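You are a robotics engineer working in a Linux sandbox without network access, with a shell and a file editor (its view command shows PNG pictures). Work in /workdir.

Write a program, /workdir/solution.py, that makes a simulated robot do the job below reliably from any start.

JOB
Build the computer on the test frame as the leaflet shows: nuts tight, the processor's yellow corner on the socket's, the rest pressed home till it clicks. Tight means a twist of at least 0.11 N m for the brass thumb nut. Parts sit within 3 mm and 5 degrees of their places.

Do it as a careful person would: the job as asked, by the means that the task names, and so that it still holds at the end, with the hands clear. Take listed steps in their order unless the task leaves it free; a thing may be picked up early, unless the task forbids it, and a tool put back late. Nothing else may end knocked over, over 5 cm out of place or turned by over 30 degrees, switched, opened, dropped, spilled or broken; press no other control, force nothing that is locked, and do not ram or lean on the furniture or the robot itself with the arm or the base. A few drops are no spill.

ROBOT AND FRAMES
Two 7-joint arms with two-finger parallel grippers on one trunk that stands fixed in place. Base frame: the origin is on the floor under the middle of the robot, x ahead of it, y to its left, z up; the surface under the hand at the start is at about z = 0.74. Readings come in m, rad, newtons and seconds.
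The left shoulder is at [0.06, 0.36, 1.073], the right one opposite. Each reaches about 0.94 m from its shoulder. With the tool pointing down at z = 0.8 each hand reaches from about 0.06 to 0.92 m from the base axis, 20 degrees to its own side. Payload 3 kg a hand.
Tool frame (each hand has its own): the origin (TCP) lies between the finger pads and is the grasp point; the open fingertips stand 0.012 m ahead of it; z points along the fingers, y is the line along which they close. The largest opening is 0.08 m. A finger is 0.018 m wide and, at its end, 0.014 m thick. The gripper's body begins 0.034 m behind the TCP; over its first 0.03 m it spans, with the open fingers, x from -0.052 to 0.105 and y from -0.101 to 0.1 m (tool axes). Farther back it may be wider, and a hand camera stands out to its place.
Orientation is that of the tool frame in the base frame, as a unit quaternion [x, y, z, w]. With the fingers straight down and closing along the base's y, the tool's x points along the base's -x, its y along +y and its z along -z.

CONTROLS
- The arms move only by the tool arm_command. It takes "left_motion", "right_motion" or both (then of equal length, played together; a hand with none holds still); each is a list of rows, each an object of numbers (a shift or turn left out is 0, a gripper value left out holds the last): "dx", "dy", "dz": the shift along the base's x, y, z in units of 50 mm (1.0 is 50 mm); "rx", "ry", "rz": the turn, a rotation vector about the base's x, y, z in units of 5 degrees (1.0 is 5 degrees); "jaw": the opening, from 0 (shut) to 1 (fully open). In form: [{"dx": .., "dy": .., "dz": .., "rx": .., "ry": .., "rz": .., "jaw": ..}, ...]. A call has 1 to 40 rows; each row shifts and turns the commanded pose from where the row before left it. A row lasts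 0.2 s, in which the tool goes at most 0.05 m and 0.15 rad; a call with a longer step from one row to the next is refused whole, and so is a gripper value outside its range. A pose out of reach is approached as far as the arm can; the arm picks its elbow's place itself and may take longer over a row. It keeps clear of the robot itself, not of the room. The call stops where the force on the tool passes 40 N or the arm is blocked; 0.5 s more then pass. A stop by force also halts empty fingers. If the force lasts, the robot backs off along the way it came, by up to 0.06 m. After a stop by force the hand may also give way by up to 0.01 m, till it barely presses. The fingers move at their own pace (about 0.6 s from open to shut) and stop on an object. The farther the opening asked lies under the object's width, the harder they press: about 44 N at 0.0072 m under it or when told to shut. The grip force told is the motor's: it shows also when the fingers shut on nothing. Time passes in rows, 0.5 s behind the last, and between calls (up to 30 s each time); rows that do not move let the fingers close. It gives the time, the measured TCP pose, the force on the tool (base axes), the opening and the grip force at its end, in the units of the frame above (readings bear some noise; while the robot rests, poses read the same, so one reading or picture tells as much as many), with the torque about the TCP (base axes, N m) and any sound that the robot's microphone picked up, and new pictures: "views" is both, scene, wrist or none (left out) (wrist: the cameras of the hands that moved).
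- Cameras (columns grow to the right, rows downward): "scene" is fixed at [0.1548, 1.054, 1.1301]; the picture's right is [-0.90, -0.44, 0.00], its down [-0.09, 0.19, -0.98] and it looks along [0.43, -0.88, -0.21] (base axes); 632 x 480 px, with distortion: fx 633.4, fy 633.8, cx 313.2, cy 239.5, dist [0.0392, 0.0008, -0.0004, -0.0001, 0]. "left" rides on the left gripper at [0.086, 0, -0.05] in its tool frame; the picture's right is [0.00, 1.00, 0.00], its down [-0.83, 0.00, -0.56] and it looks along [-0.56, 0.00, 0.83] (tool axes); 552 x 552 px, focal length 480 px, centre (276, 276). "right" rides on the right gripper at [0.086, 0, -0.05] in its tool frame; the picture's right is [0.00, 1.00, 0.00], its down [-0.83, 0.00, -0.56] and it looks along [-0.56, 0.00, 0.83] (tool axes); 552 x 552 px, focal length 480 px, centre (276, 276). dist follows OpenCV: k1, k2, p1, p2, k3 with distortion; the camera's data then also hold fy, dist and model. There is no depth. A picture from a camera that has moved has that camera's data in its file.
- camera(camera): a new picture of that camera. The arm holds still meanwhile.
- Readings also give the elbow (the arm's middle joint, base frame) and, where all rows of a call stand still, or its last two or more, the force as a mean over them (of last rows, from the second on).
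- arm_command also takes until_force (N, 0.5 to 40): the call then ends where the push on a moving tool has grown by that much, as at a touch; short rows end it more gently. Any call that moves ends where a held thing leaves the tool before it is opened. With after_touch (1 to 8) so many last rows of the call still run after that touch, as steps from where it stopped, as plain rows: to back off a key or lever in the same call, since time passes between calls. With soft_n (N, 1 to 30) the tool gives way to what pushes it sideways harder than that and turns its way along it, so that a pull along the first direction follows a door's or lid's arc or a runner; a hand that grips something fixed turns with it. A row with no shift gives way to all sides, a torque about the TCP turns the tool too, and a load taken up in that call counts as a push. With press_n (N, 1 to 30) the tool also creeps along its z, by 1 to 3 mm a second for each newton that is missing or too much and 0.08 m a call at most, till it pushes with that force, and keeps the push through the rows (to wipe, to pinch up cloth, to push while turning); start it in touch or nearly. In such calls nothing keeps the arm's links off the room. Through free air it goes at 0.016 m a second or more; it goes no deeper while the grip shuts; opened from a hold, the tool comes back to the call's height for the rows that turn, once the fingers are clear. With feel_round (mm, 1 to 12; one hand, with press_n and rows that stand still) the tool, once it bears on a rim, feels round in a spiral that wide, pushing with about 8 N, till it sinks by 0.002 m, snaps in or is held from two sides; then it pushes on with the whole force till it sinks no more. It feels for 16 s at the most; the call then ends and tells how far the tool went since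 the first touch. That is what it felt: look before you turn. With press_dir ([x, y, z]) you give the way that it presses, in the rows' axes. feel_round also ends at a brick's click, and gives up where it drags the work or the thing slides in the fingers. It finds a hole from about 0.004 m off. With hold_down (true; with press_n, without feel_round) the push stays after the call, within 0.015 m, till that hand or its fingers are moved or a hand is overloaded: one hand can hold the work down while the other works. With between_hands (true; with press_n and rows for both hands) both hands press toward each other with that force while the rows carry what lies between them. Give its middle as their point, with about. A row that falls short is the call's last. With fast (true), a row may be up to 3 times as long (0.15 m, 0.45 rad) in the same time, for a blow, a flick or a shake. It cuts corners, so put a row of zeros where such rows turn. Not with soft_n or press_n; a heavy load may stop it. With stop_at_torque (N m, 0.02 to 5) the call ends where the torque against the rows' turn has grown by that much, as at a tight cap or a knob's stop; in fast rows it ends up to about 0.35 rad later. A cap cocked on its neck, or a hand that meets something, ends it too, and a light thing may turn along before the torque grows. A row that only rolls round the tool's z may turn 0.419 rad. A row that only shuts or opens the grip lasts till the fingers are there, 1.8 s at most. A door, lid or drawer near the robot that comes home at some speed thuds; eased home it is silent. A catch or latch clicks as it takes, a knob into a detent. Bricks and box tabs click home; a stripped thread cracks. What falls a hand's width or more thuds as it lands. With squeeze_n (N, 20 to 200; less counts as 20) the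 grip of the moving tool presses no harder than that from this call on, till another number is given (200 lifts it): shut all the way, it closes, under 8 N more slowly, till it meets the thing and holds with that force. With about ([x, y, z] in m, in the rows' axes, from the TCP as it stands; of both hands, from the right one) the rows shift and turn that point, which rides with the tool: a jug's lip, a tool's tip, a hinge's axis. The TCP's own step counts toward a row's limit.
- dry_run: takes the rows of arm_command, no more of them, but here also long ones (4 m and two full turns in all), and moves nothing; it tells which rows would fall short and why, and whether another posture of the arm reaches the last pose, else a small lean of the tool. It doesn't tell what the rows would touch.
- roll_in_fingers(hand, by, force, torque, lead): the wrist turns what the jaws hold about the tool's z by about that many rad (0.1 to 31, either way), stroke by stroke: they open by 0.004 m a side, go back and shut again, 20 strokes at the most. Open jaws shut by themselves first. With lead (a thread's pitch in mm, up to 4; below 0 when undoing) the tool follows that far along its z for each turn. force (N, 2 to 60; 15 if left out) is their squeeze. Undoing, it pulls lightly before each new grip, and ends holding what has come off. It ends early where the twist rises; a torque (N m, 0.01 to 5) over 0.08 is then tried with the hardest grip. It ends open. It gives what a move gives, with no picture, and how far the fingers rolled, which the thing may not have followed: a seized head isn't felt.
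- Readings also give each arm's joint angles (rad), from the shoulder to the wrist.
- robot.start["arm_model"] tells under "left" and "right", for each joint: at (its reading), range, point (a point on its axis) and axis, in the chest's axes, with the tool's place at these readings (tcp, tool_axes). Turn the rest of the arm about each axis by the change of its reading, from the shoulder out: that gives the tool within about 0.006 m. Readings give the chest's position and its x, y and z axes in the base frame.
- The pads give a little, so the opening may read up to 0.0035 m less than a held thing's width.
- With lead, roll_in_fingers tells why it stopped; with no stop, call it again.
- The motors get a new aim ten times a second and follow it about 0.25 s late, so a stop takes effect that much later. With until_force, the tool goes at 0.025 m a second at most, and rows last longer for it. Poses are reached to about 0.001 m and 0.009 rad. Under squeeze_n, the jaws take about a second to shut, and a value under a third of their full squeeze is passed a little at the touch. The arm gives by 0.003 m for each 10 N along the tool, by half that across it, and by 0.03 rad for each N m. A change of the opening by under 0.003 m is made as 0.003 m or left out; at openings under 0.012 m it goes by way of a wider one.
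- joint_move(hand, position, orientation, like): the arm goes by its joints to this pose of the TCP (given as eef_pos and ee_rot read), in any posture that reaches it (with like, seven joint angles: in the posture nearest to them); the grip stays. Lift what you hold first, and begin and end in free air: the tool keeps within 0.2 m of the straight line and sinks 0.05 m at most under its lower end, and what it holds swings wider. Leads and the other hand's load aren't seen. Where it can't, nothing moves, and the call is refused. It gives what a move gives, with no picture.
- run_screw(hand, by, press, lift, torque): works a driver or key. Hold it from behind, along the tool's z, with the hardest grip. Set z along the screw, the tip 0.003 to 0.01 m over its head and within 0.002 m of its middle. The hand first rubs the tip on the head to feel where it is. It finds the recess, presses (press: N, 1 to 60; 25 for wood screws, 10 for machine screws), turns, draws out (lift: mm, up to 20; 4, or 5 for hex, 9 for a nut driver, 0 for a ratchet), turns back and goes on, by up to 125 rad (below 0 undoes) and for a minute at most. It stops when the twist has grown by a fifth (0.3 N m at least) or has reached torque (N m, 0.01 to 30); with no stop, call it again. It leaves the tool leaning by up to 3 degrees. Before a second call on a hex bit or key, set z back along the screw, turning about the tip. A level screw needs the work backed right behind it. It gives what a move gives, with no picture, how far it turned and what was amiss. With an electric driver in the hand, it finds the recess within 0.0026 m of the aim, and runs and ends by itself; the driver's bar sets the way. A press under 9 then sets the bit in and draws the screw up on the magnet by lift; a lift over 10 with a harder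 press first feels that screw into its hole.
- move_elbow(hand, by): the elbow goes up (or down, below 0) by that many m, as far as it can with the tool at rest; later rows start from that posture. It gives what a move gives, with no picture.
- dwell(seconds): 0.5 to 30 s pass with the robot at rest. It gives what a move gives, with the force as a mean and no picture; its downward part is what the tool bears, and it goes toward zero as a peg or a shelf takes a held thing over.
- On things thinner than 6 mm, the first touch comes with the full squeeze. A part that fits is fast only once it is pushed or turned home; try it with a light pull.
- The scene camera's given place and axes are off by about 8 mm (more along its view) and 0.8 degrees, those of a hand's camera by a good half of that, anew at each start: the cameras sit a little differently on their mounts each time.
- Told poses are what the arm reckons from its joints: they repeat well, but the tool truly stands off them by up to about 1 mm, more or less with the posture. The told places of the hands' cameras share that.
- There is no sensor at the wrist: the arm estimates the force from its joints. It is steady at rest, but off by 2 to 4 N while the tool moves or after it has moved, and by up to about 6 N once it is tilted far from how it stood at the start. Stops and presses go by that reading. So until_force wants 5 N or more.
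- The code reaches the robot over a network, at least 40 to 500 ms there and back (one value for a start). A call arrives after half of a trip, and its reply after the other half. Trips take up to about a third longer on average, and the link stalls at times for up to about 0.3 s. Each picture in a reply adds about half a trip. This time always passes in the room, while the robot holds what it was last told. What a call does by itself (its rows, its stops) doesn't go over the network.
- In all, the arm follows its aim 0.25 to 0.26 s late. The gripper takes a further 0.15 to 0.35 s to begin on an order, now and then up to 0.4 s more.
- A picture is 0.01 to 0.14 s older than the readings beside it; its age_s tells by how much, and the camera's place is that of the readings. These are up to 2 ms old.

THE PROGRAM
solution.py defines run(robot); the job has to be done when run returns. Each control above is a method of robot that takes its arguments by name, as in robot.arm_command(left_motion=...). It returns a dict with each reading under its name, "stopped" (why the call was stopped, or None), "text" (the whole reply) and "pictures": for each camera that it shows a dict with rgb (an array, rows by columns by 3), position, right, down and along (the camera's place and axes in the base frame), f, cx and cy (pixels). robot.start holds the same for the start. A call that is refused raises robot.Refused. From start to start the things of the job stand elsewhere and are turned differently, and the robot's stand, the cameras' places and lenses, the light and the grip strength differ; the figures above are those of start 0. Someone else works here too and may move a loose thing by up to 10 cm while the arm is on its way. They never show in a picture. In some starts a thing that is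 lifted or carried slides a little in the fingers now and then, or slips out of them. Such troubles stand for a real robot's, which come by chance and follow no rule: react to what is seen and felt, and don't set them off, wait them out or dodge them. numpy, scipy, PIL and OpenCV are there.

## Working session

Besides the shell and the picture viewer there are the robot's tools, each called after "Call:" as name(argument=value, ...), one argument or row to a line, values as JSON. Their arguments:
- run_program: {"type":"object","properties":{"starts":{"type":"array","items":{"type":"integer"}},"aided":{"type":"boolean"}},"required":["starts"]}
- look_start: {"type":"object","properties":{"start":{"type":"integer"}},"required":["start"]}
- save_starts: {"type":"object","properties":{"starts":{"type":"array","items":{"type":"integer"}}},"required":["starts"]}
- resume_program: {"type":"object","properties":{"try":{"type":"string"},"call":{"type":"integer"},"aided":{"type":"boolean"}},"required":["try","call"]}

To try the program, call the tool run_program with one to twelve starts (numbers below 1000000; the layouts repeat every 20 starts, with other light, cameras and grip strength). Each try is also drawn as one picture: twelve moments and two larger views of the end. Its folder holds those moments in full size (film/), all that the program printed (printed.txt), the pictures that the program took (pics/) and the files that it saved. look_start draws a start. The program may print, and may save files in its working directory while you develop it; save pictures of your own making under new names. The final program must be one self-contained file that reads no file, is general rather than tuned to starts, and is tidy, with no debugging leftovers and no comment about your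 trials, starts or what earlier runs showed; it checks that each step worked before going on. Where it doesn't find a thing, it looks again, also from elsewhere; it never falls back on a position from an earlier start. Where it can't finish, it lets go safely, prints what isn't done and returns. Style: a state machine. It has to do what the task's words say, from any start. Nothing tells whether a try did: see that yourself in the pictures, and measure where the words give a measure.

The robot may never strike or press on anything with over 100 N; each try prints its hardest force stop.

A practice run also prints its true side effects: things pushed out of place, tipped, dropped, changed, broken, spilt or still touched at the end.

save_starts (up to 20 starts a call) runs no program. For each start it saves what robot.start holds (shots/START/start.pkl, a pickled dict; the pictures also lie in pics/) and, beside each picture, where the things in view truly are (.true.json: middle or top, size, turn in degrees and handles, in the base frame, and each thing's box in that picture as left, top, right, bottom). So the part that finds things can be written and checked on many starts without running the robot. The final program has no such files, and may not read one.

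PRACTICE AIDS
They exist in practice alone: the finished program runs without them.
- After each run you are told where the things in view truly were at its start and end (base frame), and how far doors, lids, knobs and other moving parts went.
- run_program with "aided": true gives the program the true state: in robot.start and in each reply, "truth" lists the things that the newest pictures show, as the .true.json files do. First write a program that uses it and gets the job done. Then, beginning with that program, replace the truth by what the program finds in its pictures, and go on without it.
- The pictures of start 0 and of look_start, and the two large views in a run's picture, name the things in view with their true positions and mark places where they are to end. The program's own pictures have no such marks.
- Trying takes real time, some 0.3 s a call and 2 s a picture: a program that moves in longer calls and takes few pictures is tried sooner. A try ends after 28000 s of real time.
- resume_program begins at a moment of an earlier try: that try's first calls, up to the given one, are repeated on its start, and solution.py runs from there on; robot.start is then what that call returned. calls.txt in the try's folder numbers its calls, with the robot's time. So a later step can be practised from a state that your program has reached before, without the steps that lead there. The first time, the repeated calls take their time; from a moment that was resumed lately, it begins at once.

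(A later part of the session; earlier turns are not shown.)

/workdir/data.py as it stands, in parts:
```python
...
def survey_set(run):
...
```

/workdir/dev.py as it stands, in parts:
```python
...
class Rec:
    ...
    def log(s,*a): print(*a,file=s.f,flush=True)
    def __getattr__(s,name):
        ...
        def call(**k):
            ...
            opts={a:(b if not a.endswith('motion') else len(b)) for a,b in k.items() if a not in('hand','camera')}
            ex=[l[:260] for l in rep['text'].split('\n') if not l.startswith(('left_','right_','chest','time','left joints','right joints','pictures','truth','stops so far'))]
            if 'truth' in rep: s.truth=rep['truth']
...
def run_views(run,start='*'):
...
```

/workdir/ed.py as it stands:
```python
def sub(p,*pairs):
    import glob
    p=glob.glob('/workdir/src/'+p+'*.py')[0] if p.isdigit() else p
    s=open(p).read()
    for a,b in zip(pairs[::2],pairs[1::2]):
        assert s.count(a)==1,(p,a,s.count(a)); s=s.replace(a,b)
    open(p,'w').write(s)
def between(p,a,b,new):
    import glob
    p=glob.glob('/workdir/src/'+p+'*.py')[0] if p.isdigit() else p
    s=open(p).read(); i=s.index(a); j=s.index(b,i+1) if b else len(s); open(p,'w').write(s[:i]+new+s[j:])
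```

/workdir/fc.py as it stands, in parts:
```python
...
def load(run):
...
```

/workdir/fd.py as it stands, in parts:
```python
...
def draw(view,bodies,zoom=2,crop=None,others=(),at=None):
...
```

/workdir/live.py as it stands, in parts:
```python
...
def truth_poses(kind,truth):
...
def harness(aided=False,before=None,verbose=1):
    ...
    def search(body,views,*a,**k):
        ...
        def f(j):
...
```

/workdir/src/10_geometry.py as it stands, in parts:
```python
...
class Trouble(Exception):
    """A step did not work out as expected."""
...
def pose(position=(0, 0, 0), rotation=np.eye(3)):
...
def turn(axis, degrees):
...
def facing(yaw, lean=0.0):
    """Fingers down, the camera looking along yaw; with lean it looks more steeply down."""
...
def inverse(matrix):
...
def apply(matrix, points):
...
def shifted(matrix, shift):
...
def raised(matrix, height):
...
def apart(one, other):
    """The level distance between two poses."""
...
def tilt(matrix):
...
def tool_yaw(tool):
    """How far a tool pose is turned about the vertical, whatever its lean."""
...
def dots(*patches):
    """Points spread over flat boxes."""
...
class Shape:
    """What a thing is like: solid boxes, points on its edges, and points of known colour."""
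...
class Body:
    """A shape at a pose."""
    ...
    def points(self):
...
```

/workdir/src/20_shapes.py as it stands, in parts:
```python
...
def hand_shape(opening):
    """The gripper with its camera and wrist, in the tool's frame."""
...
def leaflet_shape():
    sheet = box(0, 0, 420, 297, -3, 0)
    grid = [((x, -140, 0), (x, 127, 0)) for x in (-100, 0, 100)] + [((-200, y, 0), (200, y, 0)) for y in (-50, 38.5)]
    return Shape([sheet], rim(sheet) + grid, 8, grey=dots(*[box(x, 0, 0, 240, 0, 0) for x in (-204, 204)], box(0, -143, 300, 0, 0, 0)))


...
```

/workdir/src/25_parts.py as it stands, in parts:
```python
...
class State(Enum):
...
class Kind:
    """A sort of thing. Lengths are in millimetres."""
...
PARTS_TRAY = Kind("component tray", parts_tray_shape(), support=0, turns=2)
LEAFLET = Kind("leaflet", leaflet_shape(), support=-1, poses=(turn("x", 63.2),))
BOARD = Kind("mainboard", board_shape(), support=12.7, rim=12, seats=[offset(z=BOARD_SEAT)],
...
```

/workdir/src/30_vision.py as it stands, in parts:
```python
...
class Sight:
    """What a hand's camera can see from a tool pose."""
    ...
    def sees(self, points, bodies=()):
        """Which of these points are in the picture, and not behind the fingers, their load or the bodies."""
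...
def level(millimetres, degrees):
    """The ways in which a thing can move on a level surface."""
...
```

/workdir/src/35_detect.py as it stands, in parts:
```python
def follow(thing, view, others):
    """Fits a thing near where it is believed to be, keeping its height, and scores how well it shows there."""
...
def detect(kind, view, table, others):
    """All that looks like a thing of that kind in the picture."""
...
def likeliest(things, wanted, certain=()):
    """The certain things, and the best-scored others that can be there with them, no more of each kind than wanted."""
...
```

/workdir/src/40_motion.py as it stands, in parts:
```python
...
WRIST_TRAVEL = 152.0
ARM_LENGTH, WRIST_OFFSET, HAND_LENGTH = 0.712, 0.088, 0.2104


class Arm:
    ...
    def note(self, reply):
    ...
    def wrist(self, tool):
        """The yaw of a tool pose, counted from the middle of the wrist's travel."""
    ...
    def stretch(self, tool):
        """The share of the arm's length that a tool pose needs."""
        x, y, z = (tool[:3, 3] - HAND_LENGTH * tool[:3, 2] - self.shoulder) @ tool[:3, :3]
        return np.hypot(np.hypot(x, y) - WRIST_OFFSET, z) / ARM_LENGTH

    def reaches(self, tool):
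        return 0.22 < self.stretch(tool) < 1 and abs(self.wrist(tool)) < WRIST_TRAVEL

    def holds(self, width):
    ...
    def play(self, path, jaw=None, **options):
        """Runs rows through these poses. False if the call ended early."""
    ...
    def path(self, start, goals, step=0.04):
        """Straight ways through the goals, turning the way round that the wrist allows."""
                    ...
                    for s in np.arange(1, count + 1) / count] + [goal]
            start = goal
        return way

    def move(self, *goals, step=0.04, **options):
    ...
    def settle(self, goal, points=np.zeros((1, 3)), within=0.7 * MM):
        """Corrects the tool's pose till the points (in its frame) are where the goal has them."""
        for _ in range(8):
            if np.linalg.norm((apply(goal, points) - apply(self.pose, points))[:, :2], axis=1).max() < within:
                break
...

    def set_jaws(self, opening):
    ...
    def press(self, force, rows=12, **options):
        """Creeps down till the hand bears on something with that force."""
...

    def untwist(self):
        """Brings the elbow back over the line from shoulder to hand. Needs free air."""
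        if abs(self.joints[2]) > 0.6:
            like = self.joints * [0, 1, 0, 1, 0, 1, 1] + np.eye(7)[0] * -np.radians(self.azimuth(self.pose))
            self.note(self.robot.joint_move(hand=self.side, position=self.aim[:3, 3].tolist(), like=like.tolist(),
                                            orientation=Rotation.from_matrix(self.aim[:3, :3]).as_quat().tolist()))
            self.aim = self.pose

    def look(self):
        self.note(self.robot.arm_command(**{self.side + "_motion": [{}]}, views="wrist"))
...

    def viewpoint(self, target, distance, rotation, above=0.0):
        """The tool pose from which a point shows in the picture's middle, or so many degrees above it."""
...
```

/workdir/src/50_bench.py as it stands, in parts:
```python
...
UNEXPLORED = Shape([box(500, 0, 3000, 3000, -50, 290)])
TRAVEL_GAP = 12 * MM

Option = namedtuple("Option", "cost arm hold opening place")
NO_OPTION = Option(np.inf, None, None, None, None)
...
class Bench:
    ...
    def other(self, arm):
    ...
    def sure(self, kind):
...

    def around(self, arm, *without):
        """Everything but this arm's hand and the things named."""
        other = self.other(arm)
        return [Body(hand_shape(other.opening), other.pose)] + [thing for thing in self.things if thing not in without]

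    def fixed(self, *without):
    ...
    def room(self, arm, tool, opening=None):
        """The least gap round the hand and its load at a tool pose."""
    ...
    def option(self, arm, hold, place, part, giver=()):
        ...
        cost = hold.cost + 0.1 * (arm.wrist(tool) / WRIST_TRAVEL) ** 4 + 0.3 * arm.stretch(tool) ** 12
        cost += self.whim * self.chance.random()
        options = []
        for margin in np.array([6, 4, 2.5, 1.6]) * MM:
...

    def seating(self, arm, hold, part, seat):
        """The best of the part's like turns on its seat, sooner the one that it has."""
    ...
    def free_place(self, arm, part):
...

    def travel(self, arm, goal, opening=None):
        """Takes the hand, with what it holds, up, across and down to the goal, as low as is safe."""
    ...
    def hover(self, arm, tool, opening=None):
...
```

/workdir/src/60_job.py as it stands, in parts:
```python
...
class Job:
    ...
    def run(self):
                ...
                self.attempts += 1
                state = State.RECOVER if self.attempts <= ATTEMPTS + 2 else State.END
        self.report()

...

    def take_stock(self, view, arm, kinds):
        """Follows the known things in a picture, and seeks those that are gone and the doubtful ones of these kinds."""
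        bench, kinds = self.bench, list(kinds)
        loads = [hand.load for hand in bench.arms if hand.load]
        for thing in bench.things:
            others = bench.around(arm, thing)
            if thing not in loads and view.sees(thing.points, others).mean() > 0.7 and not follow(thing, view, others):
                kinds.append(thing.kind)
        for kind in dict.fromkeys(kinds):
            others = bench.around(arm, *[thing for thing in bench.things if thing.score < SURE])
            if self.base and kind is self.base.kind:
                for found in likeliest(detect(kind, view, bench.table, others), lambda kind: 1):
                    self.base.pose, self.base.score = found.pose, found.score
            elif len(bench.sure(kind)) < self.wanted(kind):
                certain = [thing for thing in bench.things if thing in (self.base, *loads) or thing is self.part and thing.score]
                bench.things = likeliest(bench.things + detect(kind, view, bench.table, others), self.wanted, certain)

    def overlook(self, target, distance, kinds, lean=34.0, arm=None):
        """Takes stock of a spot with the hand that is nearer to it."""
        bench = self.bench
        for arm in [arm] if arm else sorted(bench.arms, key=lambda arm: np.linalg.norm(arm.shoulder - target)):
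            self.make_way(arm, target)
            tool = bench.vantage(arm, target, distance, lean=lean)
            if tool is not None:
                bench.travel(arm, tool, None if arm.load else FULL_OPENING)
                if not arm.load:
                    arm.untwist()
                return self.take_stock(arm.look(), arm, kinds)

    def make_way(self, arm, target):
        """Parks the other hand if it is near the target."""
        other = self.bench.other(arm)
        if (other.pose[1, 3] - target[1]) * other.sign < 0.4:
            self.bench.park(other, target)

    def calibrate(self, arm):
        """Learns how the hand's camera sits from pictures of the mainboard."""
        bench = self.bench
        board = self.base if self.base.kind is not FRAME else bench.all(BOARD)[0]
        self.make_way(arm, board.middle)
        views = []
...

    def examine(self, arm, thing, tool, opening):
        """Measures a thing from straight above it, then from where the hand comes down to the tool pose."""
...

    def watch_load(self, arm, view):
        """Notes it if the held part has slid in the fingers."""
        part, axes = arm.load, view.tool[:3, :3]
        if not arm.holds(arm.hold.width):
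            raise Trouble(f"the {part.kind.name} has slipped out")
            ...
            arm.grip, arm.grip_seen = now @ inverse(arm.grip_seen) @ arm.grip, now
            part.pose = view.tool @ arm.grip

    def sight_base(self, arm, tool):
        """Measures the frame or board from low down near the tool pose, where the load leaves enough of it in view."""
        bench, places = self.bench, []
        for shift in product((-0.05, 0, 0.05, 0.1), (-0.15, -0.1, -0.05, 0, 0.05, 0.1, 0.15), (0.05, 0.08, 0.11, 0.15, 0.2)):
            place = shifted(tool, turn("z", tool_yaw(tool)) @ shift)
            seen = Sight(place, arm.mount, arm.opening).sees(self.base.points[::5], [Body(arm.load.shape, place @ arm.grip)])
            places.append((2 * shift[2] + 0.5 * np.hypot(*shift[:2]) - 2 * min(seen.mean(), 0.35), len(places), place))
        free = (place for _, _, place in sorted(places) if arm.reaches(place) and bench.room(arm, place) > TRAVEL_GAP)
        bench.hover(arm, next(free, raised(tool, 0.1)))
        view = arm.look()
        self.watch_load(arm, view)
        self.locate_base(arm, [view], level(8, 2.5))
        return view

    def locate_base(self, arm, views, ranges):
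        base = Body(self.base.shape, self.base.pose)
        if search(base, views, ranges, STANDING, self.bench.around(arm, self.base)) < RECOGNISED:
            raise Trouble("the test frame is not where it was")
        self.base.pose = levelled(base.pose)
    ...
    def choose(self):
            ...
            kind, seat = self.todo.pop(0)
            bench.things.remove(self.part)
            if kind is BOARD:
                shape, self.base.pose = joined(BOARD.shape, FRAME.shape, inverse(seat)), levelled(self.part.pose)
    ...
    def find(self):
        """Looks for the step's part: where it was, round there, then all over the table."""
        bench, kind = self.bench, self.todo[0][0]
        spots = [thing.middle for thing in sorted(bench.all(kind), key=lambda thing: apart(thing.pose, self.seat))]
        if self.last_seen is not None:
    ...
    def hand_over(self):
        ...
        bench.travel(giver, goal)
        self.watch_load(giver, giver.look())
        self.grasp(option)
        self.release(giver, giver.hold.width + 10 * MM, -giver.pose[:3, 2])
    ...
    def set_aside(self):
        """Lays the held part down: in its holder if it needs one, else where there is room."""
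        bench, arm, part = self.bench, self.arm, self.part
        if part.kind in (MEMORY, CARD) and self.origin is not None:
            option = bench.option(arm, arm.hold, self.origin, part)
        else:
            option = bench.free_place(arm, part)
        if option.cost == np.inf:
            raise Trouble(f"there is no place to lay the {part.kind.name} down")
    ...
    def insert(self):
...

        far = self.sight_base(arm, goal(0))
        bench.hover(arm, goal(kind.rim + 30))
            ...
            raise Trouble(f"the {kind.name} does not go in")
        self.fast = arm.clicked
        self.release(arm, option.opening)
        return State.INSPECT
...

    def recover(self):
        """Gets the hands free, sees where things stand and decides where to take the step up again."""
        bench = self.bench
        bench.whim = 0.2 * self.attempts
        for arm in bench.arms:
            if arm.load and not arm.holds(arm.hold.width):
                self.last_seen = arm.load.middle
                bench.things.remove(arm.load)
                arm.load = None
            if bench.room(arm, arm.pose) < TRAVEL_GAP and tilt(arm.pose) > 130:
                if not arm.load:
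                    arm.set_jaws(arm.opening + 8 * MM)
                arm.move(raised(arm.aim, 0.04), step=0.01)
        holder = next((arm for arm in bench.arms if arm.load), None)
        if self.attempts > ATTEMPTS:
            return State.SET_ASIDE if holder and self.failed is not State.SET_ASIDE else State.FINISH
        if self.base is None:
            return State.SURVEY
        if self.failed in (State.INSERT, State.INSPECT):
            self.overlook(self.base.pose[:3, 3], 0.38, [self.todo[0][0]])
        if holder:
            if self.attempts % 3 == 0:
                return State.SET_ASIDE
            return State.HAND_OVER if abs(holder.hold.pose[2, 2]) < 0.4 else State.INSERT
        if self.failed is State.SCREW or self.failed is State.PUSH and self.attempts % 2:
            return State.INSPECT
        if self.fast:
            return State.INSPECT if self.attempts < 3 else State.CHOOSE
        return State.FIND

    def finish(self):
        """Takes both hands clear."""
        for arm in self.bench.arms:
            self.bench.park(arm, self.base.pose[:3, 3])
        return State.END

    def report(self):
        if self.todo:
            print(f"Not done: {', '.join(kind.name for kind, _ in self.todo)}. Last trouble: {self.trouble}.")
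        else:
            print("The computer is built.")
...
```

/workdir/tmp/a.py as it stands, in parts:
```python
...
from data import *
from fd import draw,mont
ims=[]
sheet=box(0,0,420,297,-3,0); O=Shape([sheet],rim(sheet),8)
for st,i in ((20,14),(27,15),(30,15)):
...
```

```bash
cd /workdir && cat > tmp/lf.py <<'EOF'
import sys; sys.path.insert(0,'/workdir')
from data import *
import dev
cv2.setNumThreads(1)
def mk(tilt,lines,step=8,**paint):
    sheet = box(0, 0, 420, 297, -3, 0)
    return Kind("leaflet", Shape([sheet], lines, step, **paint), support=-1, poses=(turn("x", tilt),))
sheet = box(0, 0, 420, 297, -3, 0)
old=dots(*[box(x, 0, 0, 240, 0, 0) for x in (-204, 204)], box(0, -143, 300, 0, 0, 0))
gx=lambda xs:[((x, -141, 0), (x, 123.5, 0)) for x in xs]
gy=lambda ys:[((-201, y, 0), (201, y, 0)) for y in ys]
sides=rim(sheet)[::2]
print(sides)
V={'old':LEAFLET,
 'a':mk(61.7,rim(sheet)+gx((-101,0,101))+gy((-51,36.5)),grey=old),
 'b':mk(61.7,rim(sheet)+sides*2+gx((-101,0,101))+gy((-51,36.5)),grey=old),
 'c':mk(61.7,rim(sheet)+sides+gx((-201,-101,0,101,201))+gy((-141,-51,36.5,123.5)),grey=old),
 'd':mk(61.7,rim(sheet),grey=old),
}
sets=list(survey_set(26))
for name,K in V.items():
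    dev.__dict__['LEAFLET']=K
    out=[]
    for st,views,T in sets:
        t=[x for x in T if x['name']=='computer leaflet']
        if not t: continue
        G=live.truth_poses(LEAFLET,t)[0][0]
        for vi,v in enumerate(views):
            if v.sees(Body(K.shape,G).points).mean()<.7: continue
            F=sorted(detect(K,v,.74,[]),key=lambda f:-f.score)
            err=lambda f:(inverse(G)@f.pose)[0,3]*1e3
            good=max([f.score for f in F if abs(err(f))<25],default=0); bad=max([f.score for f in F if abs(err(f))>=25],default=0)
            out.append(f'{st}.{vi}:{good:.2f}/{bad:.2f}')
    print(name,*out,flush=True)
EOF
timeout 550 python3 tmp/lf.py
```

```text
[((np.float64(-210.0), np.float64(148.5), np.float64(0.0)), (np.float64(-210.0), np.float64(-148.5), np.float64(0.0))), ((np.float64(210.0), np.float64(-148.5), np.float64(0.0)), (np.float64(210.0), np.float64(148.5), np.float64(0.0)))]
old
a
b
c
d
```

```bash
cd /workdir && cat > tmp/lf2.py <<'EOF'
import sys; sys.path.insert(0,'/workdir')
from data import *
for r in (26,27):
  for st,views,T in survey_set(r):
    t=[x for x in T if x['name']=='computer leaflet']
    print(r,st,len(views),len(t))
    if t:
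        G=live.truth_poses(LEAFLET,t)[0][0]
        print([round(v.sees(Body(LEAFLET.shape,G).points).mean(),2) for v in views])
EOF
python3 tmp/lf2.py; python3 - <<'EOF'
import json,glob
for s in range(20):
    f=glob.glob(f'/workdir/shots/{s}/pics/*scene.true.json')[0]
    T=json.load(open(f)); T=T if isinstance(T,list) else T.get('things',T)
    print(s,[(t['name'][:8],[round(c,3) for c in t['centre'][:2]],round(t['yaw'])) for t in T if t['name'] in('test frame','computer leaflet','black mainboard tray','beige component tray','processor')])
EOF
```

```text
26 20 10 0
26 21 7 1
[np.float64(0.05), np.float64(0.38), np.float64(0.1), np.float64(0.05), np.float64(0.02), np.float64(0.0), np.float64(0.0)]
26 22 7 1
[np.float64(0.09), np.float64(0.15), np.float64(0.06), np.float64(0.06), np.float64(0.01), np.float64(0.0), np.float64(0.0)]
26 23 7 1
[np.float64(0.05), np.float64(0.26), np.float64(0.04), np.float64(0.09), np.float64(0.0), np.float64(0.0), np.float64(0.0)]
26 24 7 1
[np.float64(0.12), np.float64(0.48), np.float64(0.1), np.float64(0.07), np.float64(0.03), np.float64(0.0), np.float64(0.0)]
26 25 7 1
[np.float64(0.12), np.float64(0.45), np.float64(0.1), np.float64(0.08), np.float64(0.03), np.float64(0.0), np.float64(0.0)]
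26 26 7 1
[np.float64(0.05), np.float64(0.4), np.float64(0.05), np.float64(0.06), np.float64(0.0), np.float64(0.0), np.float64(0.0)]
26 27 7 1
[np.float64(0.18), np.float64(0.42), np.float64(0.07), np.float64(0.15), np.float64(0.0), np.float64(0.0), np.float64(0.0)]
26 28 7 1
[np.float64(0.03), np.float64(0.36), np.float64(0.05), np.float64(0.07), np.float64(0.0), np.float64(0.0), np.float64(0.0)]
26 29 7 1
[np.float64(0.21), np.float64(0.44), np.float64(0.06), np.float64(0.08), np.float64(0.01), np.float64(0.0), np.float64(0.0)]
26 31 7 1
[np.float64(0.16), np.float64(0.34), np.float64(0.09), np.float64(0.04), np.float64(0.01), np.float64(0.0), np.float64(0.0)]
26 32 7 1
[np.float64(0.18), np.float64(0.43), np.float64(0.05), np.float64(0.1), np.float64(0.0), np.float64(0.0), np.float64(0.0)]
27 20 84 0
27 24 93 0
27 27 27 0
27 30 53 0
0 [('test fra', [0.691, -0.006], -180), ('processo', [0.548, -0.305], -92), ('black ma', [0.651, 0.254], -88), ('beige co', [0.639, -0.298], -92)]
1 [('test fra', [0.445, -0.163], -89), ('processo', [0.341, -0.494], -86), ('beige co', [0.431, -0.477], -86), ('black ma', [0.439, 0.125], -89)]
2 [('test fra', [0.588, 0.04], -161), ('processo', [0.501, -0.275], -97), ('black ma', [0.585, 0.334], -93), ('beige co', [0.592, -0.277], -97)]
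3 [('test fra', [0.483, -0.066], -78), ('processo', [0.386, -0.349], -91), ('black ma', [0.49, 0.228], -95), ('beige co', [0.478, -0.341], -91)]
4 [('test fra', [0.365, -0.16], -177), ('processo', [0.313, -0.445], -93), ('computer', [0.683, -0.115], -94), ('beige co', [0.404, -0.439], -93)]
5 [('test fra', [0.417, -0.122], 169), ('beige co', [0.448, -0.403], -91), ('computer', [0.717, -0.098], -90), ('black ma', [0.436, 0.167], -93)]
6 [('test fra', [0.41, -0.159], -82), ('processo', [0.303, -0.481], -92), ('beige co', [0.395, -0.474], -92), ('black ma', [0.389, 0.141], -98)]
7 [('test fra', [0.468, -0.014], -109), ('processo', [0.354, -0.305], -90), ('black ma', [0.456, 0.291], -89), ('computer', [0.715, -0.037], -90)]
8 [('test fra', [0.382, -0.173], -91), ('processo', [0.289, -0.475], -96), ('black ma', [0.394, 0.117], -86), ('beige co', [0.381, -0.474], -96)]
9 [('test fra', [0.443, -0.018], 77), ('processo', [0.362, -0.307], -89), ('beige co', [0.453, -0.296], -89), ('black ma', [0.451, 0.293], -93)]
10 [('test fra', [0.429, -0.025], -86), ('processo', [0.355, -0.324], -88), ('black ma', [0.436, 0.306], -81), ('computer', [0.723, 0.019], -86)]
11 [('test fra', [0.505, 0.023], -91), ('processo', [0.388, -0.33], -85), ('beige co', [0.478, -0.312], -85), ('black ma', [0.495, 0.3], -95)]
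12 [('test fra', [0.458, -0.004], -76), ('processo', [0.349, -0.331], -87), ('black ma', [0.443, 0.289], -89), ('computer', [0.717, -0.037], -92)]
13 [('test fra', [0.394, -0.174], -92), ('processo', [0.303, -0.465], -91), ('beige co', [0.394, -0.456], -91), ('computer', [0.699, -0.173], -92)]
14 [('test fra', [0.391, -0.12], 172), ('processo', [0.309, -0.404], -89), ('computer', [0.672, -0.1], -91), ('black ma', [0.391, 0.191], -87)]
15 [('test fra', [0.456, -0.113], -92), ('processo', [0.352, -0.428], -94), ('black ma', [0.44, 0.166], -83), ('beige co', [0.443, -0.425], -94)]
16 [('test fra', [0.639, -0.02], 172), ('processo', [0.55, -0.306], -87), ('beige co', [0.64, -0.291], -87), ('black ma', [0.638, 0.267], -92)]
17 [('test fra', [0.457, -0.007], -72), ('processo', [0.397, -0.305], -89), ('black ma', [0.509, 0.285], -90), ('beige co', [0.488, -0.293], -89)]
18 [('test fra', [0.386, -0.166], -87), ('processo', [0.311, -0.45], -92), ('beige co', [0.403, -0.443], -92), ('computer', [0.697, -0.175], -100)]
19 [('test fra', [0.447, -0.103], -81), ('processo', [0.339, -0.448], -87), ('beige co', [0.429, -0.433], -87), ('black ma', [0.443, 0.178], -89)]
```

```bash
cd /workdir && python3 - <<'EOF'
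s=open('tmp/lf.py').read()
i=s.index('sets=list')
s=s[:i]+'''
import json
sets=[]
for st in (20,24,27,30):
    S,Vw,j=run_views(27,st)
    t=[]
    for f in glob.glob(f'/workdir/shots/{st%20}/pics/*.true.json'):
        T=json.load(open(f)); T=T if isinstance(T,list) else T.get('things',T)
        t+=[x for x in T if x['name']=='computer leaflet']
    G=live.truth_poses(LEAFLET,t[:1])[0][0] if t else j.bench.all(LEAFLET)[0].pose
    vs=[(i,Vw(i)) for i in range(min(len(S),25))]
    sets.append((st,G,[(i,v) for i,v in vs if v.sees(Body(LEAFLET.shape,G).points).mean()>.7]))
for name,K in V.items():
    dev.__dict__['LEAFLET']=K
    out=[]
    for st,G,views in sets:
        for vi,v in views:
            F=sorted(detect(K,v,.74,[]),key=lambda f:-f.score)
            err=lambda f:(inverse(G)@f.pose)[0,3]*1e3
            good=max([f.score for f in F if abs(err(f))<25],default=0); bad=max([f.score for f in F if abs(err(f))>=25],default=0)
            out.append(f'{st}.{vi}:{good:.2f}/{bad:.2f}'+(f" [{' '.join(f'{x*1e3:.0f}' for x in (inverse(G)@F[0].pose)[:3,3])}]" if F else ''))
    print(name,*out,flush=True)
mont([v.rgb for st,G,vs in sets for i,v in vs],4,'tmp/a.png',(400,400))
'''
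open('tmp/lf.py','w').write(s)
EOF
timeout 550 python3 tmp/lf.py
```

```text
[((np.float64(-210.0), np.float64(148.5), np.float64(0.0)), (np.float64(-210.0), np.float64(-148.5), np.float64(0.0))), ((np.float64(210.0), np.float64(-148.5), np.float64(0.0)), (np.float64(210.0), np.float64(148.5), np.float64(0.0)))]
old 20.3:0.40/0.00 [-1 2 -4] 20.14:0.39/0.00 [2 1 -1] 24.8:0.44/0.00 [-2 1 -1] 24.9:0.49/0.34 [-1 2 -3] 27.3:0.33/0.00 [-5 6 -10] 27.4:0.00/0.00 27.15:0.35/0.38 [-99 1 -2] 30.3:0.35/0.33 [1 -3 8] 30.4:0.39/0.30 [-1 2 -4] 30.15:0.39/0.36 [-1 2 -3]
a 20.3:0.40/0.00 [-0 2 -8] 20.14:0.41/0.00 [-1 -0 -4] 24.8:0.44/0.00 [-2 2 -6] 24.9:0.43/0.31 [-4 1 -5] 27.3:0.37/0.35 [-5 5 -13] 27.4:0.00/0.35 [-100 2 -6] 27.15:0.37/0.37 [3 2 -6] 30.3:0.39/0.30 [-1 -5 6] 30.4:0.49/0.31 [-2 2 -7] 30.15:0.41/0.00 [-1 2 -7]
b 20.3:0.51/0.00 [-0 2 -8] 20.14:0.41/0.00 [-1 1 -7] 24.8:0.44/0.00 [-1 1 -4] 24.9:0.57/0.00 [-0 2 -7] 27.3:0.39/0.32 [-5 5 -13] 27.4:0.00/0.00 27.15:0.34/0.00 [2 2 -7] 30.3:0.38/0.00 [-0 -2 2] 30.4:0.57/0.00 [-3 2 -6] 30.15:0.50/0.00 [-0 3 -9]
c 20.3:0.40/0.00 [-0 2 -8] 20.14:0.35/0.00 [-1 -0 -3] 24.8:0.41/0.00 [-3 2 -7] 24.9:0.39/0.00 [-3 2 -6] 27.3:0.33/0.00 [-5 5 -13] 27.4:0.00/0.00 27.15:0.33/0.00 [0 2 -7] 30.3:0.32/0.00 [0 -4 4] 30.4:0.45/0.00 [-1 2 -7] 30.15:0.37/0.00 [-1 2 -8]
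d 20.3:0.54/0.30 [-3 3 -11] 20.14:0.49/0.32 [-0 0 -5] 24.8:0.60/0.00 [-2 1 -5] 24.9:0.00/0.43 [-111 0 -4] 27.3:0.55/0.51 [-7 9 -20] 27.4:0.00/0.33 [-133 1 -6] 27.15:0.50/0.57 [-109 2 -6] 30.3:0.58/0.00 [-7 -3 3] 30.4:0.40/0.47 [-213 3 -8] 30.15:0.53/0.32 [-1 2 -7]Traceback (most recent call last):
  File "/workdir/tmp/lf.py", line 42, in <module>
    mont([v.rgb for st,G,vs in sets for i,v in vs],4,'tmp/a.png',(400,400))
    ^^^^
NameError: name 'mont' is not defined. Did you mean: 'Mount'?
```

```bash
cd /workdir && python3 - <<'EOF'
s=open('tmp/lf.py').read()
s=s.replace("for name,K in V.items():","from fd import draw,mont\nmont([draw(v,[Body(V['b'].shape,G)],zoom=1) for st,G,vs in sets for i,v in vs],4,'tmp/a.png',(450,450))\nfor name,K in []:")
s=s[:s.index("mont([v.rgb")]
open('tmp/lf3.py','w').write(s)
EOF
python3 tmp/lf3.py >/dev/null
```

```text
(no output)
```

View /workdir/tmp/a.png

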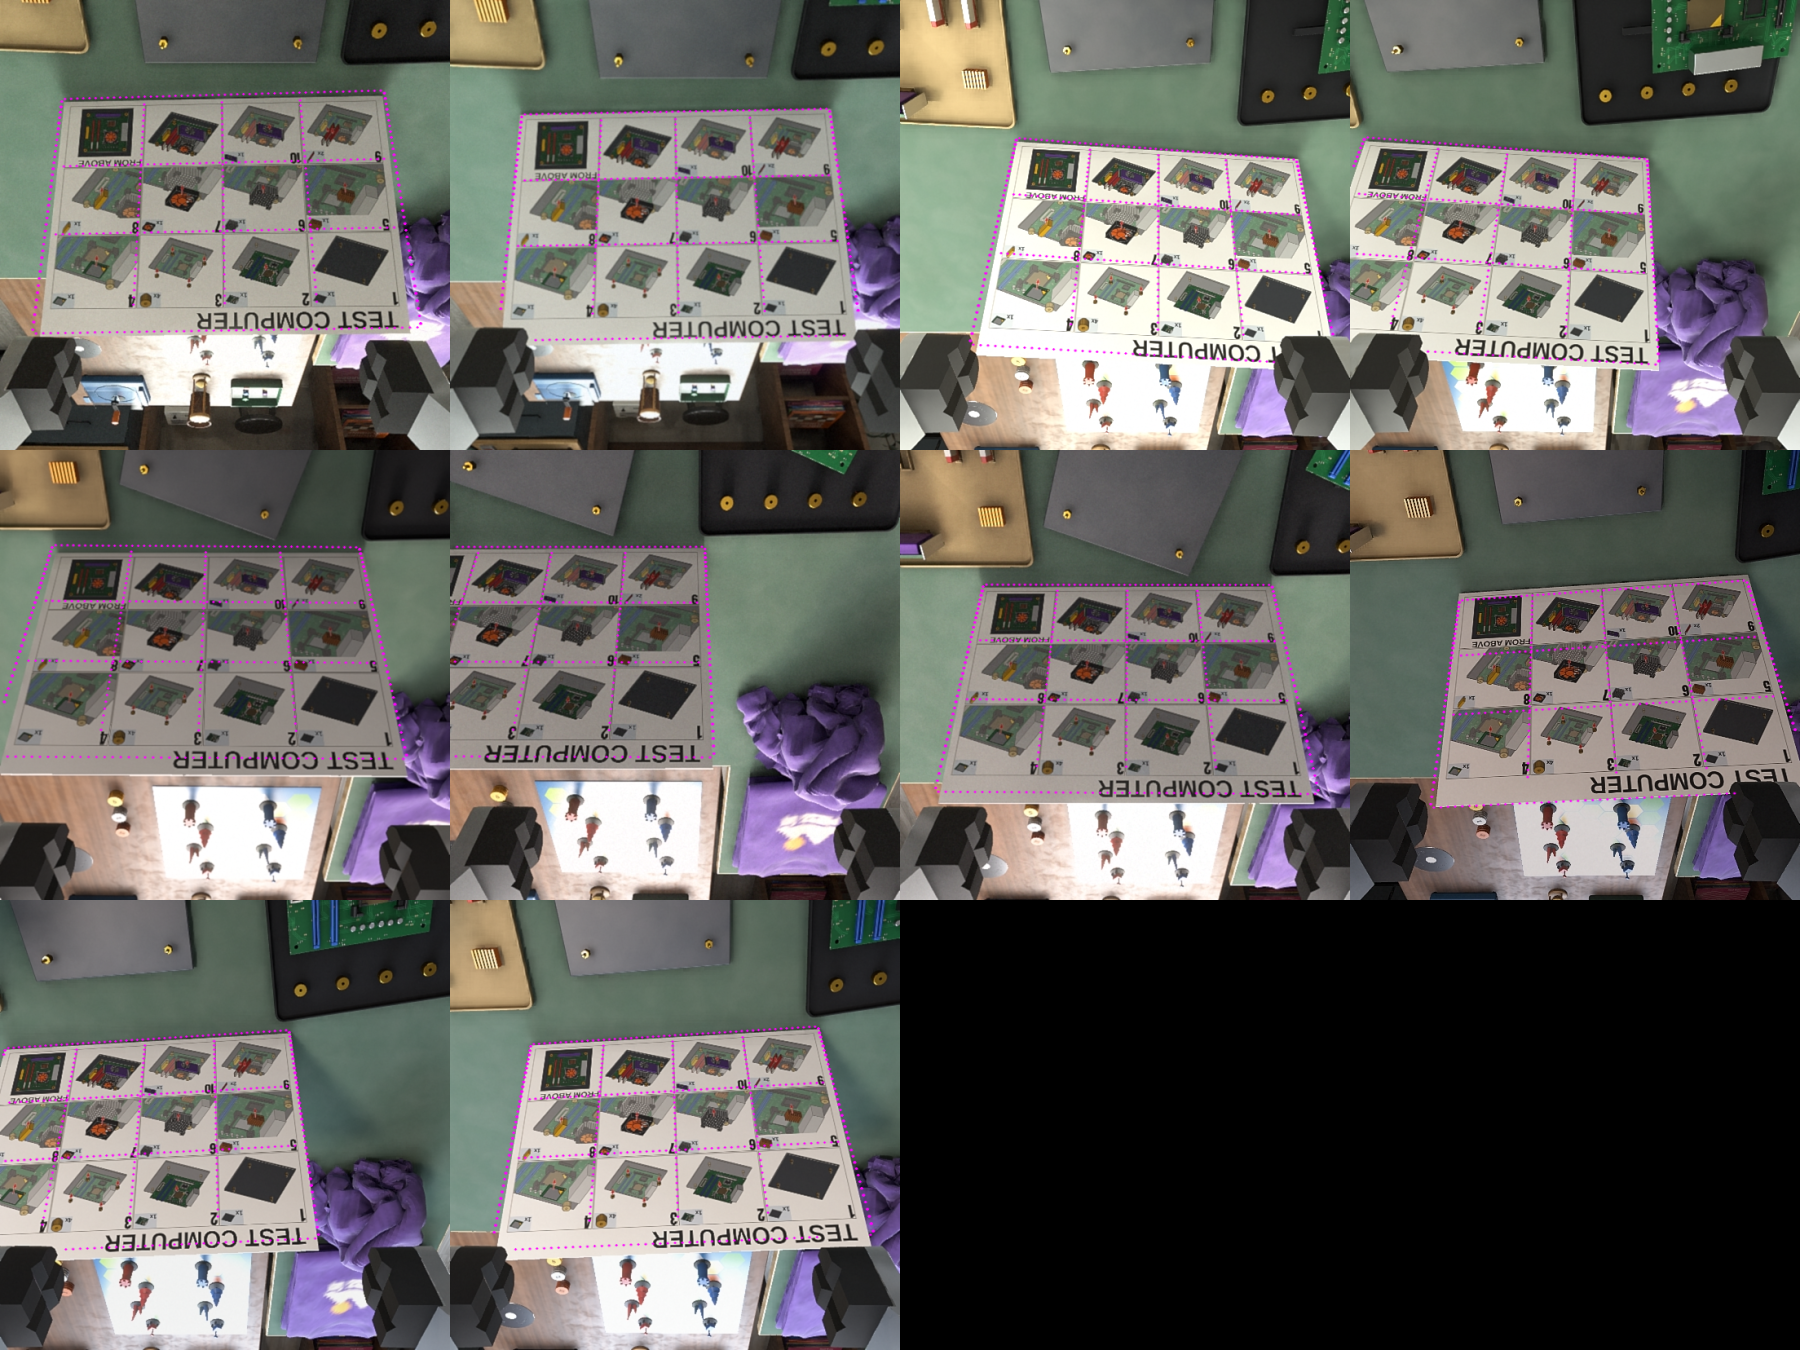

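```bash
cd /workdir && cp -r src old/src_$(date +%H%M) && python3 - <<'EOF'
from ed import *
sub('20','''    grid = [((x, -140, 0), (x, 127, 0)) for x in (-100, 0, 100)] + [((-200, y, 0), (200, y, 0)) for y in (-50, 38.5)]
    return Shape([sheet], rim(sheet) + grid, 8,''','''    grid = [((x, -141, 0), (x, 123.5, 0)) for x in (-101, 0, 101)] + [((-201, y, 0), (201, y, 0)) for y in (-51, 36.5)]
    return Shape([sheet], rim(sheet) + 2 * rim(sheet)[::2] + grid, 8,''')
sub('25','support=-1, poses=(turn("x", 63.2),)','support=0, poses=(turn("x", 61.7),)')

# ---- arms
sub('40','''ARM_LENGTH, WRIST_OFFSET, HAND_LENGTH = 0.712, 0.088, 0.2104
''','''ARM_LENGTH, WRIST_OFFSET, HAND_LENGTH = 0.712, 0.088, 0.2104
FOLDED, CRAMPED = 0.26, 0.31    # from shoulder to wrist: the least, and where the elbow has to swing in
''',
'''    def reaches(self, tool):
        return 0.22 < self.stretch(tool) < 1 and abs(self.wrist(tool)) < WRIST_TRAVEL
''','''    def span(self, tool):
        """The way from the shoulder to the wrist."""
        return tool[:3, 3] - HAND_LENGTH * tool[:3, 2] - self.shoulder

    def cramped(self, tool):
        return np.linalg.norm(self.span(tool)[:2]) < CRAMPED

    def reaches(self, tool):
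        rolls = [self.wrist(tool), self.wrist(tool) - 60 * self.sign * self.cramped(tool)]
        return np.linalg.norm(self.span(tool)) >= FOLDED and self.stretch(tool) < 1 and np.abs(rolls).max() < WRIST_TRAVEL

    def unfolded(self, tool):
        """The tool pose, moved out from the shoulder if the arm cannot fold up so far."""
        span = self.span(tool)
        scale = np.sqrt(max(FOLDED ** 2 - span[2] ** 2, 0)) / np.linalg.norm(span[:2])
        return shifted(tool, span * [1, 1, 0] * max(scale - 1, 0))
''',
'''        x, y, z = (tool[:3, 3] - HAND_LENGTH * tool[:3, 2] - self.shoulder) @ tool[:3, :3]
''','''        x, y, z = self.span(tool) @ tool[:3, :3]
''',
'''            start = goal
        return way
''','''            start = goal
        return [self.unfolded(place) for place in way]
''',
'''        """Corrects the tool's pose till the points (in its frame) are where the goal has them."""
''','''        """Corrects the tool's pose till the points (in its frame) are where the goal has them."""
        goal = self.unfolded(goal)
''')
between('40','    def untwist','    def look','''    def untwist(self):
        """Brings the elbow back up if it has swung in."""
        if abs(self.joints[2]) > 0.6 and not self.cramped(self.pose) and tilt(self.pose) > 130:
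            self.note(self.robot.move_elbow(hand=self.side, by=0.3))

''')

# ---- bench
sub('50','''        cost += self.whim * self.chance.random()
''','''        cost += 0.2 * arm.cramped(tool) + self.whim * self.chance.random()
''')
between('50','    def travel',None,'''    def carry(self, arm, goal, opening=None):
        """Takes the hand, with what it holds, up, across and down to the goal, as low as is safe."""
        start = arm.aim
        low, high = sorted((start[2, 3], goal[2, 3]))
        for height, detour in product([*high + np.arange(0, 0.36, 0.01), *np.arange(high, low, -0.03)[1:], low], (0.0, 0.12)):
            up, over = raised(start, max(height - start[2, 3], 0)), raised(goal, height - goal[2, 3])
            across = [shifted(up, [-detour, 0, 0]), shifted(over, [-detour, 0, 0])] * (detour > 0) + [over]
            if all(arm.stretch(p) < 1 and self.room(arm, p, opening) > TRAVEL_GAP for p in [up] + arm.path(up, across)):
                if opening is not None and height > start[2, 3]:
                    arm.move(up)
                    up = arm.aim
                arm.move(up, *across, goal, jaw=opening)
                return arm.untwist()
        raise Trouble(f"there is no free way for the {arm.side} hand")

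    def above(self, arm, tool, opening=None):
        """The tool pose, or the nearest above it with room all round."""
        for height in np.arange(0, 0.2, 0.005):
            if self.room(arm, raised(tool, height), opening) > TRAVEL_GAP:
                return raised(tool, height)
        raise Trouble(f"there is no room for the {arm.side} hand")

    def park(self, arm, beside):
        """Takes the hand off to its own side of a place, unless it is there."""
        if (arm.pose[1, 3] - beside[1]) * arm.sign < ELBOW_ROOM:
            spot = [np.clip(beside[0], 0.42, 0.5), beside[1] + (ELBOW_ROOM + 0.04) * arm.sign, self.table + 0.2]
            self.carry(arm, self.above(arm, pose(spot, facing(0))))

    def make_way(self, arm, target):
        """Gets the other hand, if it is empty, out of this one's way to the target."""
        if not self.other(arm).load:
            self.park(self.other(arm), target)

    def travel(self, arm, tool, opening=None):
        """Takes the hand to the tool pose, or as near above it as there is room."""
        self.make_way(arm, tool[:3, 3])
        self.carry(arm, self.above(arm, tool, opening), opening)

    def vantage(self, arm, target, distance, yaw=0.0, lean=34.0):
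        """The free pose in easy reach, most like the one asked for, from which the camera looks at the target."""
        self.make_way(arm, target)
        turns = product((0, 30, -30, 60, -60, 90, -90, 135, -135, 180), (0, -12, -24, -36, -48), (1, 0.85, 1.2))
        for swing, tip, scale in sorted(turns, key=lambda t: abs(t[0]) / 60 - t[1] / 12 + 8 * abs(t[2] - 1)):
            tool = arm.viewpoint(target, distance * scale, facing(yaw + swing, lean + tip))
            if arm.reaches(tool) and 0.31 < arm.stretch(tool) < 0.97 and self.room(arm, tool, FULL_OPENING) > 2 * TRAVEL_GAP:
                return tool
        return None
''')
sub('50','TRAVEL_GAP = 12 * MM\n','TRAVEL_GAP = 12 * MM\nELBOW_ROOM = 0.38\n')
EOF
grep -n "hover\|travel(\|make_way\|park(" src/60_job.py
```

```text
65:            self.make_way(arm, target)
68:                bench.travel(arm, tool, None if arm.load else FULL_OPENING)
73:    def make_way(self, arm, target):
77:            self.bench.park(other, target)
83:        self.make_way(arm, board.middle)
88:                bench.travel(arm, tool, FULL_OPENING)
99:        bench.hover(arm, arm.viewpoint(thing.middle, 0.11 + 1.2 * thing.radius, tool[:3, :3], 18), opening)
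105:        bench.hover(arm, shifted(tool, way_out(tool) * 0.045), opening)
144:        bench.hover(arm, next(free, raised(tool, 0.1)))
268:        self.make_way(option.arm, self.seat[:3, 3])
269:        self.make_way(option.arm, part.middle)
282:        bench.park(option.arm, goal[:3, 3])
283:        bench.travel(giver, pose(goal[:3, 3], facing(tool_yaw(goal))))
284:        bench.travel(giver, goal)
289:        bench.park(giver, self.seat[:3, 3])
303:        self.make_way(arm, goal[:3, 3])
304:        bench.travel(arm, goal)
328:        bench.hover(arm, goal(kind.rim + 30))
370:        self.bench.hover(arm, pose(centre + UP * 0.03, facing(yaw)), opening)
409:        bench.hover(arm, raised(tool, 0.025), 0.0)
456:            self.bench.park(arm, self.base.pose[:3, 3])
```

```bash
cd /workdir && python3 - <<'EOF'
from ed import *
sub('50','''        """Everything but this arm's hand and the things named."""
        other = self.other(arm)
        return [Body(hand_shape(other.opening), other.pose)] + [thing for thing in self.things if thing not in without]
''','''        """Everything but this arm's hand, its load and the things named."""
        other = self.other(arm)
        return [Body(hand_shape(other.opening), other.pose)] + [thing for thing in self.things if thing not in (arm.load, *without)]
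''')
sub('60','''                state = State.RECOVER if self.attempts <= ATTEMPTS + 2 else State.END
''','''                state = State.END if state is State.FINISH else State.RECOVER if self.attempts <= ATTEMPTS + 2 else State.FINISH
''')
between('60','    def take_stock','    def examine','''    def take_stock(self, view, arm, kinds):
        """Follows the known things in a picture, and seeks those that are gone and the doubtful ones of these kinds."""
        bench, kinds = self.bench, list(kinds)
        for thing in bench.things:
            others = bench.around(arm, thing)
            if view.sees(thing.points, others).mean() > 0.7 and not follow(thing, view, others):
                kinds.append(thing.kind)
        for kind in dict.fromkeys(kinds):
            others = bench.around(arm, *[thing for thing in bench.things if thing.score < SURE])
            if self.base and kind is self.base.kind:
                for found in likeliest(detect(kind, view, bench.table, others), lambda kind: 1):
                    self.base.pose, self.base.score = found.pose, found.score
            elif len(bench.sure(kind)) < self.wanted(kind):
                certain = [thing for thing in bench.things if thing is self.base or thing.kind in FURNITURE and kind in PARTS]
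                bench.things = likeliest(bench.things + detect(kind, view, bench.table, others), self.wanted, certain)

    def overlook(self, target, distance, kinds, lean=34.0, arm=None):
        """Takes stock of a spot with the hand that is nearer to it."""
        bench = self.bench
        for arm in [arm] if arm else sorted(bench.arms, key=lambda arm: np.linalg.norm(arm.shoulder - target)):
            tool = bench.vantage(arm, target, distance, lean=lean)
            if tool is not None:
                bench.travel(arm, tool, FULL_OPENING)
                return self.take_stock(arm.look(), arm, kinds)

    def find_base(self):
        """Looks for the frame, with all that is on it, till it shows again."""
        for spot in [self.base.pose[:2, 3], *SURVEY_SPOTS]:
            if not self.base.score:
                self.overlook(np.r_[spot, self.bench.table], 0.42, [self.base.kind])
        if not self.base.score:
            raise Trouble("the test frame is not to be found")

    def calibrate(self, arm):
        """Learns how the hand's camera sits from pictures of the mainboard."""
        bench = self.bench
        board = self.base if self.base.kind is not FRAME else bench.all(BOARD)[0]
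        views = []
        for aside, yaw, lean, distance in CALIBRATION_VIEWS:
            tool = bench.vantage(arm, board.pose[:3, 3] + [0, aside, 0], distance, yaw * arm.sign, lean)
            if tool is not None:
                bench.travel(arm, tool, FULL_OPENING)
                views.append(arm.look())
        if not calibrate(board, views):
            board.score = 0.0
            raise Trouble("the mainboard is not where it was")
        arm.calibrated = True
        for leaflet in bench.all(LEAFLET) * (not bench.other(arm).calibrated):
            self.overlook(leaflet.middle, 0.5, [], lean=0, arm=arm)

    def measure_frame(self, arm, yaw):
        """Measures the bare frame from two sides, with the hand turned as it will be when the mainboard hides it."""
        views = []
        for aside in (-0.05, 0.05):
            tool = self.bench.vantage(arm, self.base.pose[:3, 3] + turn("z", yaw)[:, 1] * aside, 0.27, yaw, lean=12)
            if tool is not None:
                self.bench.travel(arm, tool, FULL_OPENING)
                views.append(arm.look())
        self.locate_base(arm, views, level(14, 3))

''')
s=open('src/60_job.py').read().replace('bench.hover(','bench.travel('); open('src/60_job.py','w').write(s)
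sub('60','''    def watch_load(self, arm, view):
        """Notes it if the held part has slid in the fingers."""
        part, axes = arm.load, view.tool[:3, :3]
''','''    def watch_load(self, arm):
        """Takes a picture, and notes it if the held part has slid in the fingers."""
        view = arm.look()
        part, axes = arm.load, view.tool[:3, :3]
''',
'''            part.pose = view.tool @ arm.grip

''','''            part.pose = view.tool @ arm.grip
        view.load = seen
        return view

''',
'''        bench, places = self.bench, []
        for shift''','''        bench, places = self.bench, []
        bench.make_way(arm, tool[:3, 3])
        for shift''',
'''            seen = Sight(place, arm.mount, arm.opening).sees(self.base.points[::5], [Body(arm.load.shape, place @ arm.grip)])
''','''            seen = Sight(place, arm.mount, arm.opening, Body(arm.load.shape, place @ arm.grip)).sees(self.base.points[::5])
''',
'''        view = arm.look()
        self.watch_load(arm, view)
        self.locate_base(arm, [view], level(8, 2.5))
''','''        view = self.watch_load(arm)
        self.locate_base(arm, [view], level(8, 2.5))
''',
'''    def locate_base(self, arm, views, ranges):
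        base = Body(self.base.shape, self.base.pose)
        if search(base, views, ranges, STANDING, self.bench.around(arm, self.base)) < RECOGNISED:
            raise''','''    def locate_base(self, arm, views, ranges, least=RECOGNISED):
        base = Body(self.base.shape, self.base.pose)
        if not views or search(base, views, ranges, STANDING, self.bench.around(arm, self.base)) < least:
            self.base.score = 0.0
            raise''',
'''            bench.things.remove(self.part)
            if kind is BOARD:''','''            bench.forget(self.part)
            if kind is BOARD:''',
'''        bench, kind = self.bench, self.todo[0][0]
        spots =''','''        bench, kind, self.part = self.bench, self.todo[0][0], None
        self.find_base()
        spots =''',
'''        self.make_way(option.arm, self.seat[:3, 3])
        self.make_way(option.arm, part.middle)
''','''        bench.make_way(option.arm, self.seat[:3, 3])
        if part.kind is BOARD:
            self.measure_frame(option.arm, tool_yaw(self.seat @ option.hold.pose))
''',
'''        bench.park(option.arm, goal[:3, 3])
''','',
'''        self.watch_load(giver, giver.look())
''','''        self.watch_load(giver)
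''',
'''        """Lays the held part down: in its holder if it needs one, else where there is room."""
        bench, arm, part = self.bench, self.arm, self.part
        if part.kind in (MEMORY, CARD) and self.origin is not None:
            option = bench.option(arm, arm.hold, self.origin, part)
        else:
            option = bench.free_place(arm, part)
''','''        """Lays the held part down: where it came from, or else where both hands can get at it."""
        bench, arm, part = self.bench, self.arm, self.part
        helpless = part.kind not in (BOARD, MEMORY, CARD) and bench.seating(arm, arm.hold, part, self.seat).cost == np.inf
        option = bench.free_place(arm, part) if helpless or self.origin is None else bench.option(arm, arm.hold, self.origin, part)
''',
'''        self.make_way(arm, goal[:3, 3])
        bench.travel(arm, goal)
        arm.settle(goal)
''','''        bench.travel(arm, goal)
        arm.move(goal, step=0.005, until_force=7)
        arm.settle(goal)
''')
between('60','        far = self.sight_base(arm, goal(0))','        self.fast = arm.clicked\n        self.release','''        measured, far = self.base.pose, self.sight_base(arm, goal(0))
        if kind is BOARD and apart(measured, self.base.pose) < 2.5 * MM:
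            self.base.pose = measured
        bench.travel(arm, goal(kind.rim + 20))
        arm.move(goal(kind.rim + 12), step=0.005, until_force=7)
        near = self.watch_load(arm)
        if kind is not BOARD:
            self.locate_base(arm, [near], level(2, 0.5), RECOGNISED / 2)
            self.locate_base(arm, [far, near], level(1, 0.3))
        arm.move(goal(kind.rim + 5))
        arm.settle(goal(kind.rim + 5), apply(arm.grip, part.shape.points[::5]), 0.35 * MM)
        arm.clicked = False
        arm.press(5)
        if height() > max(kind.rim - 3, 3.2):
            arm.press(8, rows=3, feel_round=min(2 + self.attempts, 4))
        if height() > max(kind.rim - 1.5, 3.2):
            raise Trouble(f"the {kind.name} does not go in")
''')
between('60','    def recover','    def report','''    def recover(self):
        """Gets the hands free, sees where things stand and decides where to take the step up again."""
        bench = self.bench
        bench.whim = 0.2 * self.attempts
        for arm in bench.arms:
            if arm.load and not arm.holds(arm.hold.width):
                self.last_seen = arm.load.middle
                bench.forget(arm.load)
                arm.load = None
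            if bench.room(arm, arm.pose) < TRAVEL_GAP and tilt(arm.pose) > 130:
                if not arm.load:
                    arm.set_jaws(arm.opening + 8 * MM)
                arm.move(raised(arm.aim, 0.04), step=0.01)
        holder = next((arm for arm in bench.arms if arm.load), None)
        if self.attempts > ATTEMPTS:
            return State.SET_ASIDE if holder and self.failed is not State.SET_ASIDE else State.FINISH
        if self.base is None:
            return State.SURVEY
        if holder:
            if self.attempts % 3 == 0 or not self.base.score:
                return State.SET_ASIDE
            return State.HAND_OVER if abs(holder.hold.pose[2, 2]) < 0.4 else State.INSERT
        if self.failed in (State.INSERT, State.INSPECT):
            self.overlook(self.base.pose[:3, 3], 0.38, [] if self.fast else [self.todo[0][0]])
        self.find_base()
        if self.fast:
            self.part.pose = self.seat
            return State.INSPECT if self.attempts < 3 else State.CHOOSE
        return State.INSPECT if self.failed is State.SCREW or self.failed is State.PUSH and self.attempts % 2 else State.FIND

    def finish(self):
        """Lowers and lets go of anything still held, and takes both hands clear."""
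        for arm in self.bench.arms:
            if arm.load:
                arm.play(arm.path(arm.aim, [raised(arm.aim, self.bench.table - arm.aim[2, 3])]), until_force=6)
                self.release(arm, arm.hold.width + 8 * MM)
        for arm in self.bench.arms * (self.base is not None):
            self.bench.park(arm, self.base.pose[:3, 3])
        return State.END

''')
sub('50','''    def around(self''','''    def forget(self, thing):
        self.things = [other for other in self.things if other is not thing]

    def around(self''')
EOF
cat > solution.py <<'EOF'
import sys; sys.path.insert(0,'/workdir')
import live
from dev import *
def before(j): j.todo=[t for t in j.todo if t[0] is not NUT]
run=live.harness(aided=False,before=before)
EOF
python3 -c "import solution"; python3 -m pyflakes <(cat src/*.py) 2>&1 | head
```

```text
python3.13: No module named pyflakes
```

```bash
cd /workdir && python3 - <<'EOF'
from ed import *
sub('60','''    def locate_base(self, arm, views, ranges, least=RECOGNISED):
        base = Body(self.base.shape, self.base.pose)
        if not views or search(base, views, ranges, STANDING, self.bench.around(arm, self.base)) < least:
''','''    def locate_base(self, arm, views, ranges):
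        base, others = Body(self.base.shape, self.base.pose), self.bench.around(arm, self.base)
        if not views or search(base, views, ranges, STANDING, others) < RECOGNISED or base.weakest < RECOGNISED / 2:
''','''            self.locate_base(arm, [near], level(2, 0.5), RECOGNISED / 2)
            self.locate_base(arm, [far, near], level(1, 0.3))
''','''            self.locate_base(arm, [far, near], level(1.5, 0.3))
''')
sub('dev.py',"ex=[l[:260]","if name=='move_elbow': s.log('    elbow',rep[h+'_elbow'],rep[h+'_joint angles'])\n            ex=[l[:260]")
EOF
python3 -c "import solution"
```

```text
(no output)
```

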